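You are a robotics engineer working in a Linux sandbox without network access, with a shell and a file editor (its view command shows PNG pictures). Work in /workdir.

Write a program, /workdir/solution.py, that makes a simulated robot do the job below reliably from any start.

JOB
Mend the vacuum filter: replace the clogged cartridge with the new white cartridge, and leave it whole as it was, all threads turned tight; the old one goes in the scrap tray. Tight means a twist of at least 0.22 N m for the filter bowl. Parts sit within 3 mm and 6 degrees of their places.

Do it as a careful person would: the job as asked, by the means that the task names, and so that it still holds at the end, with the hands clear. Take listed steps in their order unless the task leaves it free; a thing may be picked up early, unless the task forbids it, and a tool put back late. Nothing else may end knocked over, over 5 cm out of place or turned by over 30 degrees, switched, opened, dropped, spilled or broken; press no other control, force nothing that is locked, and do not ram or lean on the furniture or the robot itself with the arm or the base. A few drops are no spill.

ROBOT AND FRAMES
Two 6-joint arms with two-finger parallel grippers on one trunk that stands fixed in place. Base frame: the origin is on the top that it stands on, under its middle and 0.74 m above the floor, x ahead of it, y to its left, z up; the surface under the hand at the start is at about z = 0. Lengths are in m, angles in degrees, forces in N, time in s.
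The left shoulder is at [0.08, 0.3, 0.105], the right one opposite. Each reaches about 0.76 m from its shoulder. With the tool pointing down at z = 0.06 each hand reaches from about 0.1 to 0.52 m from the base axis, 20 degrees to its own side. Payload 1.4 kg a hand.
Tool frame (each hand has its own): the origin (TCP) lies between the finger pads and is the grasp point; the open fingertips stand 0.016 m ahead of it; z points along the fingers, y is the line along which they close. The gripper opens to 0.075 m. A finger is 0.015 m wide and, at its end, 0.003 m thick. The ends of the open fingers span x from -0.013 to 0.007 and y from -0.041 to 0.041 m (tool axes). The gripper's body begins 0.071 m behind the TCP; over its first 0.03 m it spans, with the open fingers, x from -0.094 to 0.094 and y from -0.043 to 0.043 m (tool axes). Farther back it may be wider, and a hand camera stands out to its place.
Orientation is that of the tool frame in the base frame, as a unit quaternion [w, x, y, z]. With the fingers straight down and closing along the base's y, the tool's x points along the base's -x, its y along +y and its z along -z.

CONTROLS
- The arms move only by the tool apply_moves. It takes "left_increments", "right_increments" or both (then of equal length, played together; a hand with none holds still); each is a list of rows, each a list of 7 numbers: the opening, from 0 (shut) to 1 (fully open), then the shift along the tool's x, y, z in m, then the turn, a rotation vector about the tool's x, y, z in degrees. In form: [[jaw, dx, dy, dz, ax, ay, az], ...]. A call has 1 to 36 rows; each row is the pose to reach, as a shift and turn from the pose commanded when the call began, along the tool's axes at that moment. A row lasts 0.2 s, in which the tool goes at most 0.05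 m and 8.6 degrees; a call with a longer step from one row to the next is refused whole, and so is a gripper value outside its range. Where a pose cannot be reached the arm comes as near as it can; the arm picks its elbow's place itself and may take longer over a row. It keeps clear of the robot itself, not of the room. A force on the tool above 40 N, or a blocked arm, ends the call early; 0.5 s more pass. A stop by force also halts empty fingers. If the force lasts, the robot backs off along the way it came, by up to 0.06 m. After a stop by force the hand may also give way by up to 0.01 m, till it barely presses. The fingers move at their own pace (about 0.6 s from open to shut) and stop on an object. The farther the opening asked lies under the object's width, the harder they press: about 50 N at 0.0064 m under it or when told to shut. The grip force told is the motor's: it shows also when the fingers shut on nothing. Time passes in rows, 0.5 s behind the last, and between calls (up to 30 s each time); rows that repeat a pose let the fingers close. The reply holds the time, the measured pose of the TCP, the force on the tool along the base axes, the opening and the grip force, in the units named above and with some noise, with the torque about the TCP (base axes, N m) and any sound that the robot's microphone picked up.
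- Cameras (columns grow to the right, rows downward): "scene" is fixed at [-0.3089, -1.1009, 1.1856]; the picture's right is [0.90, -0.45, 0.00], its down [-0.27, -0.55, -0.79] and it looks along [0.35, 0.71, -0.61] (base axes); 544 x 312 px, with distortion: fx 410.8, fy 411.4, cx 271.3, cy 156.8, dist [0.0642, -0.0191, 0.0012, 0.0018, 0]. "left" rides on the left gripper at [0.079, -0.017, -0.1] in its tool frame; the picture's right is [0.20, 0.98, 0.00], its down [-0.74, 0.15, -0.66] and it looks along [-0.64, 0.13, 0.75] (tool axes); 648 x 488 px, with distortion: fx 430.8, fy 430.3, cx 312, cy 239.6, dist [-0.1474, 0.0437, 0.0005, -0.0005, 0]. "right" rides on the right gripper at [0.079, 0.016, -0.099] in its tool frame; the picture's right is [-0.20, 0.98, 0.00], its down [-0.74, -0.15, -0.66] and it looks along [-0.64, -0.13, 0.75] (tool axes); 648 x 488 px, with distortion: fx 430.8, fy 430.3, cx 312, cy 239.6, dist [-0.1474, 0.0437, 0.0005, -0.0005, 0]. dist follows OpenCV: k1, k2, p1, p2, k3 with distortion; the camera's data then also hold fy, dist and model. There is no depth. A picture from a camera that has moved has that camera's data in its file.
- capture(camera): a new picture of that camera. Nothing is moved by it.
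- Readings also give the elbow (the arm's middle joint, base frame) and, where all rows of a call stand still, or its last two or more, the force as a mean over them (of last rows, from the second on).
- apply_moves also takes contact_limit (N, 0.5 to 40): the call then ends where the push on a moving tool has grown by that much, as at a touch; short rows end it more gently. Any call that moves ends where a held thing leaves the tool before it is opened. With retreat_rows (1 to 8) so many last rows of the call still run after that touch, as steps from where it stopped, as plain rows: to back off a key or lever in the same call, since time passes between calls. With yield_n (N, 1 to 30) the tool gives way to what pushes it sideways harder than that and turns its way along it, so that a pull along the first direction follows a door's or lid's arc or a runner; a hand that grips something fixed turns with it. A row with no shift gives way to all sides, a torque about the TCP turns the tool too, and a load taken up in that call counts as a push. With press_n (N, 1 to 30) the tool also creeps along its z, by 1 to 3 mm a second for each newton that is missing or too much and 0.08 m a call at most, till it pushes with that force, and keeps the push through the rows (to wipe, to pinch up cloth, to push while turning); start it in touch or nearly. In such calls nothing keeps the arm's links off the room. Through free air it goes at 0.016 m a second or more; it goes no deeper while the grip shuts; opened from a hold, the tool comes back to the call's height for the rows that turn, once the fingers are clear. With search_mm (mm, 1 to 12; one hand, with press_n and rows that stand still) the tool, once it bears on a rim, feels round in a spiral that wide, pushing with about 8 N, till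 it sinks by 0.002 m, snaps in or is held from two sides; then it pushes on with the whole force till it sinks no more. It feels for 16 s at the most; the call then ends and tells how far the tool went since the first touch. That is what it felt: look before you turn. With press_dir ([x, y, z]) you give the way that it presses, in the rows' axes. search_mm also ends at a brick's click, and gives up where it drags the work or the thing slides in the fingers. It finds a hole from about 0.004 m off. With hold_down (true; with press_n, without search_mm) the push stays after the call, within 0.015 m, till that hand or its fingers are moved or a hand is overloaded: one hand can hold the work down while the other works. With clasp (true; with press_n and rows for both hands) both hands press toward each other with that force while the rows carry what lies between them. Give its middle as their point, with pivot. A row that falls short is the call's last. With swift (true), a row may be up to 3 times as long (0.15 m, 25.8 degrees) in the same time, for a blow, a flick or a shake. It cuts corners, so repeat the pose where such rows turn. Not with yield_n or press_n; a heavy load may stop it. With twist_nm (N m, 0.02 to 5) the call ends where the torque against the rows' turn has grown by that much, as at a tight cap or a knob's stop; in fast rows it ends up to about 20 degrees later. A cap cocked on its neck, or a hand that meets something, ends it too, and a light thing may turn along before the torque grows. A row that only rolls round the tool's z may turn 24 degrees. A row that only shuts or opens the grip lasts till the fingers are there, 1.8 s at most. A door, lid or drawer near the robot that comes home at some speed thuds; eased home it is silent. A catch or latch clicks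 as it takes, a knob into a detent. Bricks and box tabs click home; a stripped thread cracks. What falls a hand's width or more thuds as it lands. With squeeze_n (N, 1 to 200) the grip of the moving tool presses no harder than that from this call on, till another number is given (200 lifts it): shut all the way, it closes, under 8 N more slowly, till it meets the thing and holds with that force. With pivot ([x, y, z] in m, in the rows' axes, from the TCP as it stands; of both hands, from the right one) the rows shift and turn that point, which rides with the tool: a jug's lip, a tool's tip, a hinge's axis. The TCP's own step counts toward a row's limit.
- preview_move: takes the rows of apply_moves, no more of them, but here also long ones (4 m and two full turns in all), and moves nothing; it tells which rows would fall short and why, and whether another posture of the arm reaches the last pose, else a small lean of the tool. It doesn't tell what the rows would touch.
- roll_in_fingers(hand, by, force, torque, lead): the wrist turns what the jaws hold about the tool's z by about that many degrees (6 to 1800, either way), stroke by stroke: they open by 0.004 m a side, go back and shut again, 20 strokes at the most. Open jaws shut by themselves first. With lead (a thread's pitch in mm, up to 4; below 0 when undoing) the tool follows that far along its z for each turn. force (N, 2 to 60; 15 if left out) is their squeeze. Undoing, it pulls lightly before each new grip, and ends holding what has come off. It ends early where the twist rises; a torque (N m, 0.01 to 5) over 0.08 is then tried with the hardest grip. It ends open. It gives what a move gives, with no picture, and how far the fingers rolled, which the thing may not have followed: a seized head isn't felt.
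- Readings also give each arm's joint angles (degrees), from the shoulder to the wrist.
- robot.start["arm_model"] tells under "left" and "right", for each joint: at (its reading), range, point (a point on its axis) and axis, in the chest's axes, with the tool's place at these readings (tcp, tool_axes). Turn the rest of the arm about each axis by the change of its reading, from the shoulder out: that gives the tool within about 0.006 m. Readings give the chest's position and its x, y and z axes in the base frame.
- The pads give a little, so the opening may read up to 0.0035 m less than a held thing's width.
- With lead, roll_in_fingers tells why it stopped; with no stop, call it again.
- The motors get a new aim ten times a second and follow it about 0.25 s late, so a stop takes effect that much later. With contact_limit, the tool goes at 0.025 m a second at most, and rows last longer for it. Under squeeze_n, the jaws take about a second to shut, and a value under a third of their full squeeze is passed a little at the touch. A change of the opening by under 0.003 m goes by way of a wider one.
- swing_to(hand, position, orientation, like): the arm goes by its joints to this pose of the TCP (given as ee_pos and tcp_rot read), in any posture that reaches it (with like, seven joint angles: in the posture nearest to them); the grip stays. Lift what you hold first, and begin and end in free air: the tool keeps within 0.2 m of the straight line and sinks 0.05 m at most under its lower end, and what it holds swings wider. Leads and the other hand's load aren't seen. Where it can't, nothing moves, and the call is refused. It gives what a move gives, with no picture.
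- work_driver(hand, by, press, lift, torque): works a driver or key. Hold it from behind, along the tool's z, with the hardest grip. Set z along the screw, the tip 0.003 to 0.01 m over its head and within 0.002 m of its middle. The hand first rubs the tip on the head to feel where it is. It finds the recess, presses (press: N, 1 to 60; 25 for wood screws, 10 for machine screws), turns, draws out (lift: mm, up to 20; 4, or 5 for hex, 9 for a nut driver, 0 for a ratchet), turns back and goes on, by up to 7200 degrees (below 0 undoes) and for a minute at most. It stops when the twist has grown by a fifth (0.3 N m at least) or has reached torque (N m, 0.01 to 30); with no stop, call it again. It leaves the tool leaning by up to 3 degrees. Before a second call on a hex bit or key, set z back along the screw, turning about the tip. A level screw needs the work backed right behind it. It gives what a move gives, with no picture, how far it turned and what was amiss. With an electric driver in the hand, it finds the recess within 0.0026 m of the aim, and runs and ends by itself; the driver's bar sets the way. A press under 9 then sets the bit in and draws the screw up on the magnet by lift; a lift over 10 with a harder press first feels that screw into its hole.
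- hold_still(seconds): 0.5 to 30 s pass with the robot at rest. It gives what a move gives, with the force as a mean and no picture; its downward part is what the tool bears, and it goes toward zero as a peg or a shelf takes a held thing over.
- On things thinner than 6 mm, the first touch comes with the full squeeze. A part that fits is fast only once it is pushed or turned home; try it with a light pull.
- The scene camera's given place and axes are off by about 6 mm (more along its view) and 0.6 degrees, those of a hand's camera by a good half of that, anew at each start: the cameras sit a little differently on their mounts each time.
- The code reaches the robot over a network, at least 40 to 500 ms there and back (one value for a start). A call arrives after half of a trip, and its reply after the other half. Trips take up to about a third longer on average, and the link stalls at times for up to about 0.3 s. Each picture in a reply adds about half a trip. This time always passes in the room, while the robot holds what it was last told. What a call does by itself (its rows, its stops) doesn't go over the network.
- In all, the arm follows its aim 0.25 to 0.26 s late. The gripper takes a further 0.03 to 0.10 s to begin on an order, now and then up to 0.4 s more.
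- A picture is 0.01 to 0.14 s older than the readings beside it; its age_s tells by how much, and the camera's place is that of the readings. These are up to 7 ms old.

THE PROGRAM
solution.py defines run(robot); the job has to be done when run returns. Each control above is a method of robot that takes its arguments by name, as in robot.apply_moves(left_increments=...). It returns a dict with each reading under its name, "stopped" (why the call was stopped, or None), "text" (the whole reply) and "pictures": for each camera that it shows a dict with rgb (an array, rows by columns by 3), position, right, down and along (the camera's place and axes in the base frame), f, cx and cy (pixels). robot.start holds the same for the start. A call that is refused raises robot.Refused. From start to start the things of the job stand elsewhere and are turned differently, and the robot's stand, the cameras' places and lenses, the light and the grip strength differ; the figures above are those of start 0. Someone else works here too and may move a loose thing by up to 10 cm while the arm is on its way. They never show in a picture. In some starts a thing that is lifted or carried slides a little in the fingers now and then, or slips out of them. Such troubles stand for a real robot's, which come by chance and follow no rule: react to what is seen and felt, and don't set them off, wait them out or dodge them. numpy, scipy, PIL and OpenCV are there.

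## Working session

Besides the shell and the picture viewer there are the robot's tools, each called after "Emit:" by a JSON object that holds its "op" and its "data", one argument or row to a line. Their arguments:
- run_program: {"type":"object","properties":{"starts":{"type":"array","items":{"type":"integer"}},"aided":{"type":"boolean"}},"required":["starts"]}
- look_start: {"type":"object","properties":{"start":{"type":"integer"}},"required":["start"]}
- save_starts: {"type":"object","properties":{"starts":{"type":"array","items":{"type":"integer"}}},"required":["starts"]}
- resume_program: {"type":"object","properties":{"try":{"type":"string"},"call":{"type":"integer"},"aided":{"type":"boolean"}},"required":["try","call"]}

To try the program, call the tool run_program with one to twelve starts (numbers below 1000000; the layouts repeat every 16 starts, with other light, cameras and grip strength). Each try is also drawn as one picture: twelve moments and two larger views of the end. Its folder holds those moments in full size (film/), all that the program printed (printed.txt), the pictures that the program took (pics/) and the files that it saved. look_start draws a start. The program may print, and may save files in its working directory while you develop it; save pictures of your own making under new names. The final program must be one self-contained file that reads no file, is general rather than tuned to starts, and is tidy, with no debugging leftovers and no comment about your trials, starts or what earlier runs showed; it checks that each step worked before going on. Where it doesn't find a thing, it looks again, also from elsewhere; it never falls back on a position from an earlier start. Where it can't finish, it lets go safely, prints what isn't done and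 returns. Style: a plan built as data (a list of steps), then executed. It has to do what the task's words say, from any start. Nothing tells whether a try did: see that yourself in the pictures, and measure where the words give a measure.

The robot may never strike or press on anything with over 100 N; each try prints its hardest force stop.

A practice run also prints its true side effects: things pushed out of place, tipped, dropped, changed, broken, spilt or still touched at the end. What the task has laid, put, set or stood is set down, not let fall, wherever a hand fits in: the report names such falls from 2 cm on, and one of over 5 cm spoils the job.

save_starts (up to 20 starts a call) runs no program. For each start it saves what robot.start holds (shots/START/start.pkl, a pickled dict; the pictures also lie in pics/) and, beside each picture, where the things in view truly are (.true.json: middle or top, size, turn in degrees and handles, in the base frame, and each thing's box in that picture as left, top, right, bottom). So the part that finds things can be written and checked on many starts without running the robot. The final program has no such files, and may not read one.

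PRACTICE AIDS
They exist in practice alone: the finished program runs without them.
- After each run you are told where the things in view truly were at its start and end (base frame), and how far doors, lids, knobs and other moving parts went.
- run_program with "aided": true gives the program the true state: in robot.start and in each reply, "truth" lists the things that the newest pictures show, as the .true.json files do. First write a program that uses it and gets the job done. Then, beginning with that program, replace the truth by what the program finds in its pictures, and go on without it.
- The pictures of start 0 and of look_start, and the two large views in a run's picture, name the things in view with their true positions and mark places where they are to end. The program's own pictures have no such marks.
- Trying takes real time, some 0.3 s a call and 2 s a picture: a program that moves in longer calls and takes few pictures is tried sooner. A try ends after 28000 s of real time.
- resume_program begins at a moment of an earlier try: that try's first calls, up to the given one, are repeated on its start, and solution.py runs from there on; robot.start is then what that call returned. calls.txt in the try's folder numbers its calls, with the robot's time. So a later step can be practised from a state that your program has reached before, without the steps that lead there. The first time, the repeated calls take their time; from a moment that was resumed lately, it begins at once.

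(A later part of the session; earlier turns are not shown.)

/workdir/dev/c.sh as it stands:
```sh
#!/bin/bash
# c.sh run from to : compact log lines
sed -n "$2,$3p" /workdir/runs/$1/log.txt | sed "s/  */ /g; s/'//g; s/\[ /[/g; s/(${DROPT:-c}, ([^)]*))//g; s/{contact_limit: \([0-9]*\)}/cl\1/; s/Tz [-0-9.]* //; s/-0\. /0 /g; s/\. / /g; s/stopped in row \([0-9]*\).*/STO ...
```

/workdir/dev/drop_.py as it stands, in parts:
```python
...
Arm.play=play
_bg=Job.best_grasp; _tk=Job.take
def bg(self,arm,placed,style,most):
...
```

Emit:
{"op": "run_program", "data": {
  "starts": [45,46,48,49,51,52],
  "aided": true
}}

```text
start 45: the program ran to its end; ended at 485 s after 265 calls; force stops 0; side effects: none; picture: runs/046_start45/film.png
truly, at the start (base frame, m): white cartridge middle [0.259, 0.046, 0.024], turned 16.0 degrees; filter bowl middle [0.32, 0.2, 0.074], turned -90.0 degrees; clogged cartridge middle [0.32, 0.2, 0.076], turned -90.0 degrees; scrap tray middle [0.25, 0.366, 0.018], turned -68.0 degrees; leaflet middle [0.587, 0.164, 0.133], turned -83.0 degrees; suction cup pack middle [0.18, -0.16, 0.018], turned -80.0 degrees; blue plug middle [0.37, 0.554, 0.008], turned -90.0 degrees; blue lead middle [0.254, 0.598, 0.003]; blue plug middle [0.37, 0.642, 0.008], turned -90.0 degrees; black plug middle [0.37, 0.69, 0.008], turned -90.0 degrees
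truly, at the end (base frame, m): white cartridge middle [0.32, 0.2, 0.076], turned 59.0 degrees; filter bowl middle [0.32, 0.2, 0.074], turned -88.0 degrees; clogged cartridge middle [0.249, 0.367, 0.028], turned 149.0 degrees; scrap tray middle [0.25, 0.367, 0.018], turned -68.0 degrees; suction cup pack middle [0.18, -0.16, 0.018], turned -80.0 degrees; leaflet middle [0.587, 0.164, 0.133], turned -83.0 degrees; red cap middle [0.31, 0.495, 0.008], turned -180.0 degrees; blue plug middle [0.37, 0.554, 0.008], turned -90.0 degrees; blue lead middle [0.254, 0.598, 0.003]
['PRACTICE DROP clogged cartridge [308.6 245.8 123.4]', 'the clogged cartridge has slipped out of the fingers', 'PRACTICE DROP white cartridge [262.   52.8  97.2]', 'the white cartridge has slipped out of the fingers', 'The filter is mended.'] leant 0

start 46: the program ran to its end; ended at 480 s after 253 calls; force stops 0; side effects: lf old was dropped, not set down; picture: runs/046_start46/film.png
truly, at the start (base frame, m): white cartridge middle [0.247, 0.103, 0.024], turned 50.0 degrees; filter bowl middle [0.32, 0.2, 0.074], turned -90.0 degrees; clogged cartridge middle [0.32, 0.2, 0.076], turned -90.0 degrees; scrap tray top [0.259, 0.322, 0.004], turned -74.0 degrees; scrap tray middle [0.259, 0.322, 0.018], turned -74.0 degrees; leaflet middle [0.564, 0.167, 0.133], turned -103.0 degrees; red cap middle [0.31, 0.495, 0.008], turned -180.0 degrees; blue plug middle [0.37, 0.554, 0.008], turned -90.0 degrees; suction cup pack middle [0.18, -0.16, 0.018], turned -80.0 degrees; blue lead middle [0.254, 0.598, 0.003]; blue plug middle [0.37, 0.642, 0.008], turned -90.0 degrees; black plug middle [0.37, 0.69, 0.008], turned -90.0 degrees; label feeder middle [0.396, -0.735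, 0.038], turned -90.0 degrees
truly, at the end (base frame, m): white cartridge middle [0.32, 0.2, 0.076], turned 38.0 degrees; filter bowl middle [0.32, 0.2, 0.074], turned 32.0 degrees; clogged cartridge middle [0.252, 0.342, 0.022], turned 14.0 degrees; scrap tray top [0.259, 0.324, 0.004], turned -74.0 degrees; scrap tray middle [0.259, 0.324, 0.018], turned -74.0 degrees; leaflet middle [0.564, 0.167, 0.133], turned -103.0 degrees; red cap middle [0.31, 0.495, 0.008], turned -180.0 degrees; blue plug middle [0.37, 0.554, 0.008], turned -90.0 degrees; blue lead middle [0.254, 0.598, 0.003]; label feeder middle [0.396, -0.735, 0.038], turned -90.0 degrees
['PRACTICE DROP clogged cartridge [296.1 231.8 125.1]', 'the clogged cartridge has slipped out of the fingers', 'PRACTICE DROP white cartridge [236.1  84.4 127.4]', 'the white cartridge has slipped out of the fingers', 'The filter is mended.'] leant 0

start 48: the program ran to its end; ended at 596 s after 282 calls; force stops 0; side effects: lf old was dropped, not set down; picture: runs/046_start48/film.png
truly, at the start (base frame, m): white cartridge middle [0.2, 0.012, 0.024], turned -123.0 degrees; filter bowl middle [0.32, 0.1, 0.074], turned -90.0 degrees; clogged cartridge middle [0.32, 0.1, 0.076], turned -90.0 degrees; scrap tray top [0.263, 0.241, 0.004], turned -85.0 degrees; red cap middle [0.31, 0.395, 0.008], turned -180.0 degrees; scrap tray middle [0.263, 0.241, 0.018], turned -85.0 degrees; blue plug middle [0.37, 0.454, 0.008], turned -90.0 degrees; leaflet middle [0.58, 0.092, 0.133], turned -86.0 degrees; blue plug middle [0.37, 0.542, 0.008], turned -90.0 degrees; blue lead middle [0.254, 0.498, 0.003]; black plug middle [0.37, 0.59, 0.008], turned -90.0 degrees; black lead middle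 [0.254, 0.634, 0.003]; black plug middle [0.37, 0.678, 0.008], turned -90.0 degrees
truly, at the end (base frame, m): white cartridge middle [0.32, 0.1, 0.076], turned 162.0 degrees; filter bowl middle [0.32, 0.1, 0.074], turned -37.0 degrees; clogged cartridge middle [0.258, 0.229, 0.028], turned -72.0 degrees; scrap tray top [0.263, 0.241, 0.004], turned -85.0 degrees; scrap tray middle [0.263, 0.241, 0.018], turned -85.0 degrees; leaflet middle [0.58, 0.092, 0.133], turned -86.0 degrees; red cap middle [0.31, 0.395, 0.008], turned -180.0 degrees; blue plug middle [0.37, 0.454, 0.008], turned -90.0 degrees; blue lead middle [0.254, 0.498, 0.003]; blue plug middle [0.37, 0.542, 0.008], turned -90.0 degrees
['PRACTICE DROP clogged cartridge [260.4 235.1 122.5]', 'the clogged cartridge has slipped out of the fingers', 'PRACTICE DROP white cartridge [288.7  71.  126. ]', 'the white cartridge has slipped out of the fingers', 'BY ENDS 1', 'something is in the way of the fingers beside the white cart', 'The filter is mended.'] leant 0

start 49: the program ran to its end; ended at 506 s after 240 calls; force stops 0; side effects: none; picture: runs/046_start49/film.png
truly, at the start (base frame, m): white cartridge middle [0.28, 0.079, 0.024], turned 154.0 degrees; filter bowl middle [0.32, 0.2, 0.074], turned -90.0 degrees; clogged cartridge middle [0.32, 0.2, 0.076], turned -90.0 degrees; scrap tray top [0.311, 0.401, 0.004], turned -74.0 degrees; scrap tray middle [0.311, 0.401, 0.018], turned -74.0 degrees; leaflet middle [0.567, 0.195, 0.133], turned -95.0 degrees; suction cup pack middle [0.18, -0.16, 0.018], turned -80.0 degrees; blue lead middle [0.254, 0.598, 0.003]; fitting pack middle [0.21, -0.675, 0.014], turned -95.0 degrees; label feeder middle [0.396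, -0.735, 0.038], turned -90.0 degrees
truly, at the end (base frame, m): white cartridge middle [0.32, 0.2, 0.076], turned -161.0 degrees; filter bowl middle [0.32, 0.2, 0.074], turned -31.0 degrees; clogged cartridge middle [0.316, 0.41, 0.022], turned -156.0 degrees; scrap tray top [0.31, 0.406, 0.004], turned -74.0 degrees; scrap tray middle [0.31, 0.406, 0.018], turned -74.0 degrees; suction cup pack middle [0.18, -0.16, 0.018], turned -80.0 degrees; leaflet middle [0.567, 0.195, 0.133], turned -95.0 degrees; fitting pack middle [0.21, -0.675, 0.014], turned -95.0 degrees; label feeder middle [0.396, -0.735, 0.038], turned -90.0 degrees
['PRACTICE DROP clogged cartridge [319.6 203.4 126.1]', 'the clogged cartridge has slipped out of the fingers', 'BY ENDS 0', 'The filter is mended.'] leant 0

start 51: the program ran to its end; ended at 452 s after 221 calls; force stops 0; side effects: none; picture: runs/046_start51/film.png
truly, at the start (base frame, m): white cartridge middle [0.308, 0.053, 0.024], turned -168.0 degrees; filter bowl middle [0.32, 0.2, 0.074], turned -90.0 degrees; clogged cartridge middle [0.32, 0.2, 0.076], turned -90.0 degrees; leaflet middle [0.584, 0.296, 0.133], turned -94.0 degrees; scrap tray middle [0.26, 0.352, 0.018], turned -111.0 degrees; red cap middle [0.31, 0.495, 0.008], turned -180.0 degrees; suction cup pack middle [0.18, -0.16, 0.018], turned -80.0 degrees; blue plug middle [0.37, 0.554, 0.008], turned -90.0 degrees; blue lead middle [0.254, 0.598, 0.003]; blue plug middle [0.37, 0.642, 0.008], turned -90.0 degrees; black plug middle [0.37, 0.69, 0.008], turned -90.0 degrees; fitting pack middle [0.21, -0.675, 0.014], turned -95.0 degrees; label feeder middle [0.396, -0.735, 0.038], turned -90.0 degrees
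truly, at the end (base frame, m): white cartridge middle [0.32, 0.2, 0.076], turned -127.0 degrees; filter bowl middle [0.32, 0.2, 0.074], turned 160.0 degrees; clogged cartridge middle [0.242, 0.333, 0.022], turned -124.0 degrees; scrap tray top [0.259, 0.352, 0.004], turned -112.0 degrees; scrap tray middle [0.259, 0.352, 0.018], turned -112.0 degrees; suction cup pack middle [0.18, -0.16, 0.018], turned -80.0 degrees; leaflet middle [0.584, 0.296, 0.133], turned -94.0 degrees; red cap middle [0.31, 0.495, 0.008], turned -180.0 degrees; blue plug middle [0.37, 0.554, 0.008], turned -90.0 degrees; blue lead middle [0.254, 0.598, 0.003]; fitting pack middle [0.21, -0.675, 0.014], turned -95.0 degrees; label feeder middle [0.396, -0.735, 0.038], turned -90.0 degrees
['PRACTICE DROP clogged cartridge [319.5 210.9 126.3]', 'the clogged cartridge has slipped out of the fingers', 'the white cartridge is no longer where it was', 'The filter is mended.'] leant 0

start 52: the program ran to its end; ended at 955 s after 532 calls; force stops 0; side effects: none; picture: runs/046_start52/film.png
truly, at the start (base frame, m): white cartridge middle [0.393, 0.065, 0.024], turned -118.0 degrees; filter bowl middle [0.32, 0.1, 0.074], turned -90.0 degrees; clogged cartridge middle [0.32, 0.1, 0.076], turned -90.0 degrees; scrap tray top [0.321, 0.272, 0.004], turned -102.0 degrees; scrap tray middle [0.321, 0.272, 0.018], turned -102.0 degrees; red cap middle [0.31, 0.395, 0.008], turned -180.0 degrees; blue plug middle [0.37, 0.454, 0.008], turned -90.0 degrees; leaflet middle [0.561, 0.133, 0.133], turned -84.0 degrees; suction cup pack middle [0.18, -0.26, 0.018], turned -80.0 degrees; blue plug middle [0.37, 0.542, 0.008], turned -90.0 degrees; blue lead middle [0.254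, 0.498, 0.003]; black plug middle [0.37, 0.59, 0.008], turned -90.0 degrees; black lead middle [0.254, 0.634, 0.003]; black plug middle [0.37, 0.678, 0.008], turned -90.0 degrees
truly, at the end (base frame, m): white cartridge middle [0.219, -0.25, 0.018], turned 39.0 degrees; filter bowl middle [0.177, -0.038, 0.034], turned -172.0 degrees; clogged cartridge middle [0.324, 0.279, 0.028], turned 28.0 degrees; scrap tray top [0.325, 0.279, 0.004], turned -99.0 degrees; suction cup pack middle [0.171, -0.265, 0.018], turned -77.0 degrees; scrap tray middle [0.325, 0.279, 0.018], turned -99.0 degrees; red cap middle [0.31, 0.395, 0.008], turned -180.0 degrees; blue plug middle [0.37, 0.454, 0.008], turned -90.0 degrees; blue lead middle [0.254, 0.498, 0.003]; blue plug middle [0.37, 0.542, 0.008], turned -90.0 degrees; leaflet middle [0.561, 0.133, 0.133], turned -84.0 degrees; black plug middle [0.37, 0.59, 0.008], turned -90.0 degrees; black lead middle [0.254, 0.634, 0.003]; black plug middle [0.37, 0.678, 0.008], turned -90.0 degrees
['the white cartridge has slipped out of the fingers', 'BY ENDS 1', 'the white cartridge has slipped out of the fingers', 'the white cartridge is nowhere to be seen', 'the white cartridge is no longer where it was', 'the white cartridge is no longer where it was', 'something is in the way of the fingers beside the white cart', 'fit the white cartridge; set the bowl on its thread; screw t'] leant 5
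```

```bash
cd /workdir && grep "leant" runs/046_start52/log.txt | sed "s/  */ /g" | cut -c1-330 | head -2; grep -n "best_grasp.*cost\|STEP\|^[a-zA-Z]\|found white" runs/046_start52/log.txt | sed "s/  */ /g; s/best_grasp/bg/; s/\. / /g; s/most //" | cut -c1-115 | grep -v "0.32 cost" | sed -n '/STEP fit/,$p' | head -30; n=$(grep -n "BY ENDS" runs/046_start52/log.txt | cut -d: -f1); W=160 dev/c.sh 046_start52 $((n+4)) $((n+19))
```

```text
 #397 r t732 8r j1.00 [-22.6 118.9 7.1] [ -4.7 0.1 -14.5] p [145.4 136. 168.1] F [3.5, -13.4, -4.0] Tz -0.03 w74.8 q4 85 q6 0 the right forearm leant on something, up to 22 N
 #398 r t733 1r j1.00 [-8.9 5.6 6.1] [ 0. -2. -0.9] p [145.4 138.2 167.9] F [5.4, -2.8, 3.8] Tz 0.02 w74.8 q4 84 q6 0 the right forearm leant on something, up to 24 N
186: STEP fit the white cartridge
189: found white h0 [390.6 56.6 1.2] [-0.4 -0.2 -0 ] 0.93 90
190: bg left s0 0.45 cost 0.29 place [-36.4 410.7 30 0 -0 120 ]
213:PRACTICE DROP white cartridge [373.7 62.7 125.1]
217:fit the white cartridge: the white cartridge has slipped out of the fingers
241: found white h18 [ 223.1 -267.1 5.4] [ -0.7 -1.1 -48.7] 0.61 53
244: bg right s1e 0.45 cost 0.21 place [ 11.4 166.6 25 -19.9 34.7 29.9]
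274: found white h18 [ 223.3 -268 9.1] [ -0.6 -0.9 -48.4] 0.64 55
277: bg right s1e 0.45 cost 0.15 place [ 11.1 166.6 25 -20.3 34.4 30.5]
306: found white h18 [ 222.8 -268.9 9.3] [ -0.8 -1.3 -48.7] 0.66 57
309: bg right s1e 0.45 cost 0.15 place [ 10.8 165.9 25 -20.3 34.5 30.5]
340: found white h18 [ 221.7 -268.4 8.4] [ -0.8 -1.6 -48.5] 0.61 52
343: bg right s1e 0.45 cost 0.14 place [ 11 165 25 -20.3 34.5 30.4]
372: found white h18 [ 223.2 -267.8 9.7] [ -0.6 -0.9 -48.5] 0.62 53
375: bg right s1e 0.45 cost 0.16 place [ 11.1 166.5 25 -20.2 34.5 30.4]
406: found white h18 [ 221.6 -268.6 8.5] [ -0.8 -1.5 -48.4] 0.64 54
409: bg right s1e 0.45 cost 0.14 place [ 11 164.8 25 -20.4 34.4 30.6]
413: found white h18 [ 220.1 -258.5 -2.2] [ 0.1 0.4 -52.8] 0.63 54
414: bg right s1e 0.45 cost 0.27 place [ 14.5 165.5 25 -15.4 36.9 22.7]
415:BY ENDS 1
430:fit the white cartridge: the white cartridge has slipped out of the fingers
498:fit the white cartridge: the white cartridge is nowhere to be seen
540: found white h18 [ 207.8 -256.1 -8.1] [ 0 0.5 -54.7] 0.63 61
541: bg right s1 0.45 cost 0.04 place [ 11.8 159.4 25 36.7 16 -66.5]
546:fit the white cartridge: the white cartridge is no longer where it was
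584: found white h18 [ 208.2 -254.1 -4.8] [ -0.1 -0.1 -54.5] 0.65 61
585: bg right s1 0.45 cost 0.39 place [ 12.5 160.3 25 36.8 15.6 -67 ]
591:fit the white cartridge: the white cartridge is no longer where it was
629: found white h18 [ 209 -253.9 -7.6] [ 0.9 1.4 -53.9] 0.63 59
631: bg right s0 0.45 cost 0.06 place [ 17.2 156.2 25 0 -0 -71.1]
 #336 look r tool [220.8 -260.4 67.6] (w, ([231, -253, 17], 41.0, 90)) (b, ([177, -38, 34], -172.0, 0)) 
 level -> [230.9 -261.2 0 ] yaw 128.5 slant [-0.7 -0.4] lift -7.7 roll 23 last fit 0.30 36
 #337 r t637 1r j0.88 [-8.3 -6.7 -1.8] [0.3 0.4 -1.2] p [231 -259.6 63.6] F [0.0, 0.0, 1.1] w66.1 q4 86 q6 -11 
 #338 r t640 9r j0.88 [-19.1 -1.5 24.4] [-0.1 0 -0.2] cl12 p [232.3 -260.4 33.3] F [0.6, 0.9, 0.9] w66.1 q4 80 q6 -12 
 #339 look r tool [232.1 -260.7 26 ] (w, ([231, -253, 17], 41.0, 90)) (b, ([177, -38, 34], -172.0, 0)) 
 level -> [231.8 -258.5 0 ] yaw 128.4 slant [-0.4 -0.3] lift -9.6 roll 26 last fit 0.63 96
 #340 r t641 1r j0.88 [-0.3 1.9 -1.5] [0.2 -0.2 0.3] cl12 p [232.4 -258.9 33.4] F [3.5, 0.6, -0.5] w66.1 q4 80 q6 -11 
 #341 look r tool [232.5 -259.5 24.2] (w, ([231, -253, 17], 41.0, 90)) (b, ([177, -38, 34], -172.0, 0)) 
 level -> [231.7 -257.9 0 ] yaw 128.5 slant [-0.1 -0.1] lift -9.7 roll 25 last fit 0.65 97
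 #342 r t642 1r j0.00 [0 0 0.] [0 0 -0.] {squeeze_n: 30} p [232.7 -258.5 33.4] F [0.6, -0.4, 0.5] w47.9 q4 80 q6 -11 
 #343 r t645 5r j0.00 [25.6 0.4 -30.7] [1 -2.7 0.8] p [231.2 -258.8 73.4] F [-2.1, -1.1, 0.4] w12.9 q4 86 q6 -11 STOP5
fit the white cartridge: the white cartridge has slipped out of the fingers
 #344 r t646 1r j0.41 [0 0 0.] [0 0 0.] p [231.3 -259 73.4] F [-0.1, 0.9, -0.6] w30.6 q4 86 q6 -11 
 #345 r t648 7r j0.41 [54.8 -1 -73 ] [-0.8 -36.8 0 ] p [233.5 -258.4 164.9] F [-0.1, -0.2, -0.9] w30.6 q4 85 q6 -20 
 #346 r t649 1r j1.00 [0 0 0.] [0 0 -0.] p [232.1 -258.8 166.4] F [0.9, -0.8, -0.4] w74.8 q4 86 q6 -20 
 #347 r t651 7r j1.00 [-27.9 -74.2 2.2] [-0.3 0.4 38.1] p [297 -300.4 163.3] F [-2.4, -0.1, -1.8] w74.8 q4 85 q6 -0 
```

```bash
cd /workdir && n=$(grep -n "BY ENDS" runs/046_start48/log.txt | cut -d: -f1); W=160 dev/c.sh 046_start48 $((n-1)) $((n+12))
```

```text
 best_grasp right s1e most 0.45 cost 0.11 place [66.7 200.7 25 38.9 -9.3 -103.5]
BY ENDS 1
 #126 r t263 1r j0.88 [0 0 0.] [0 0 -0.] p [135.1 -141.4 154.8] F [0.7, 1.3, 1.5] w66.1 q4 83 q6 0 
 #127 r t267 16r j0.88 [-25 7.3 -0.1] [0.2 0.2 101.3] p [140 -115 156.5] F [-0.7, 0.2, -1.5] w66.1 q4 85 q6 91 
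 #128 r t273 24r j0.88 [0.4 -1 88.5] [-0.1 40.1 0.3] cl12 p [136.7 -117.2 68 ] F [-0.8, 1.2, 1.5] w66.1 q4 65 q6 59 
 #129 r t274 1r j0.88 [-0.8 2.8 -0.7] [-0.2 0.4 -0.8] p [138.7 -116 67.6] F [-1.5, -0.7, -0.2] w66.1 q4 64 q6 57 
 #130 look r tool [139.2 -115.8 68.3] (w, ([144, -119, 18], -39.0, 90)) (b, ([162, 118, 34], -118.0, 0)) 
 level -> [142.3 -115.4 0 ] yaw 52.0 slant [-0.1 0 ] lift -5.3 roll -103 last fit 0.97 118
 #131 r t276 1r j0.88 [-6.3 2.2 4 ] [-0.8 -0.1 1.2] p [142.3 -115.2 61.2] F [0.5, 0.2, 1.9] w66.1 q4 62 q6 58 
 #132 r t277 9r j0.88 [-20 -0.3 23.6] [0 0.1 0.2] cl12 p [142.3 -115.4 55.3] F [3.3, 1.8, 2.7] w66.0 q4 61 q6 58 STOP5
 #133 r t279 8r j0.88 [-16.2 0 19.1] [0 -0.2 -0.2] cl12 p [141.3 -115.6 55.4] F [-1.1, 0.0, 1.4] w66.1 q4 61 q6 59 STOP3
 #134 r t281 8r j0.88 [-16.8 1.2 18.7] [-0.5 -0.5 -0.8] cl12 p [141.9 -114.9 55 ] F [-1.0, 0.3, 1.7] w66.1 q4 61 q6 59 STOP4
fit the white cartridge: something is in the way of the fingers beside the white cartridge
 #135 r t283 7r j0.88 [68.3 -2.1 -80.1] [-1.2 -40.4 0 ] p [141.8 -115.1 158.4] F [-1.0, -1.8, -2.9] w66.1 q4 84 q6 92 
```

```bash
cd /workdir && md5sum solution.py /tmp/final_candidate.py && wc -l src/* && cat build.sh && ls dev
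```

```text
40a902e6e906845f9c7cfd04c61ab532  solution.py
76cd10b4029419b34ebc82d35e243b36  /tmp/final_candidate.py
   91 src/00_head.py
  150 src/10_shapes.py
  192 src/20_vision.py
  269 src/25_arm.py
  114 src/30_lookout.py
  194 src/40_handling.py
  281 src/50_job.py
 1291 total
#!/bin/bash
cd /workdir
cat src/*.py > solution.py
for f in "$@"; do cat dev/$f.py >> solution.py; done
python -m py_compile solution.py && wc -l solution.py
ba.py
ba2.py
base0.py
c.sh
cam.py
drop.py
drop_.py
fing.py
g.sh
hooks.py
ins.py
kin.py
lg.sh
lib.py
mid.py
mk.sh
mont.py
o.png
peek.py
probe.py
shapefit.py
t1.py
t10.py
t11.py
t12.py
t13.py
t14.py
t15.py
t16.py
t17.py
t18.py
t19.py
t2.py
t20.py
t21.py
t22.py
t23.py
t24.py
t25.py
t3.py
t4.py
t5.py
t6.py
t7.py
t8.py
t9.py
tight.py
v.sh
vis0.py
```

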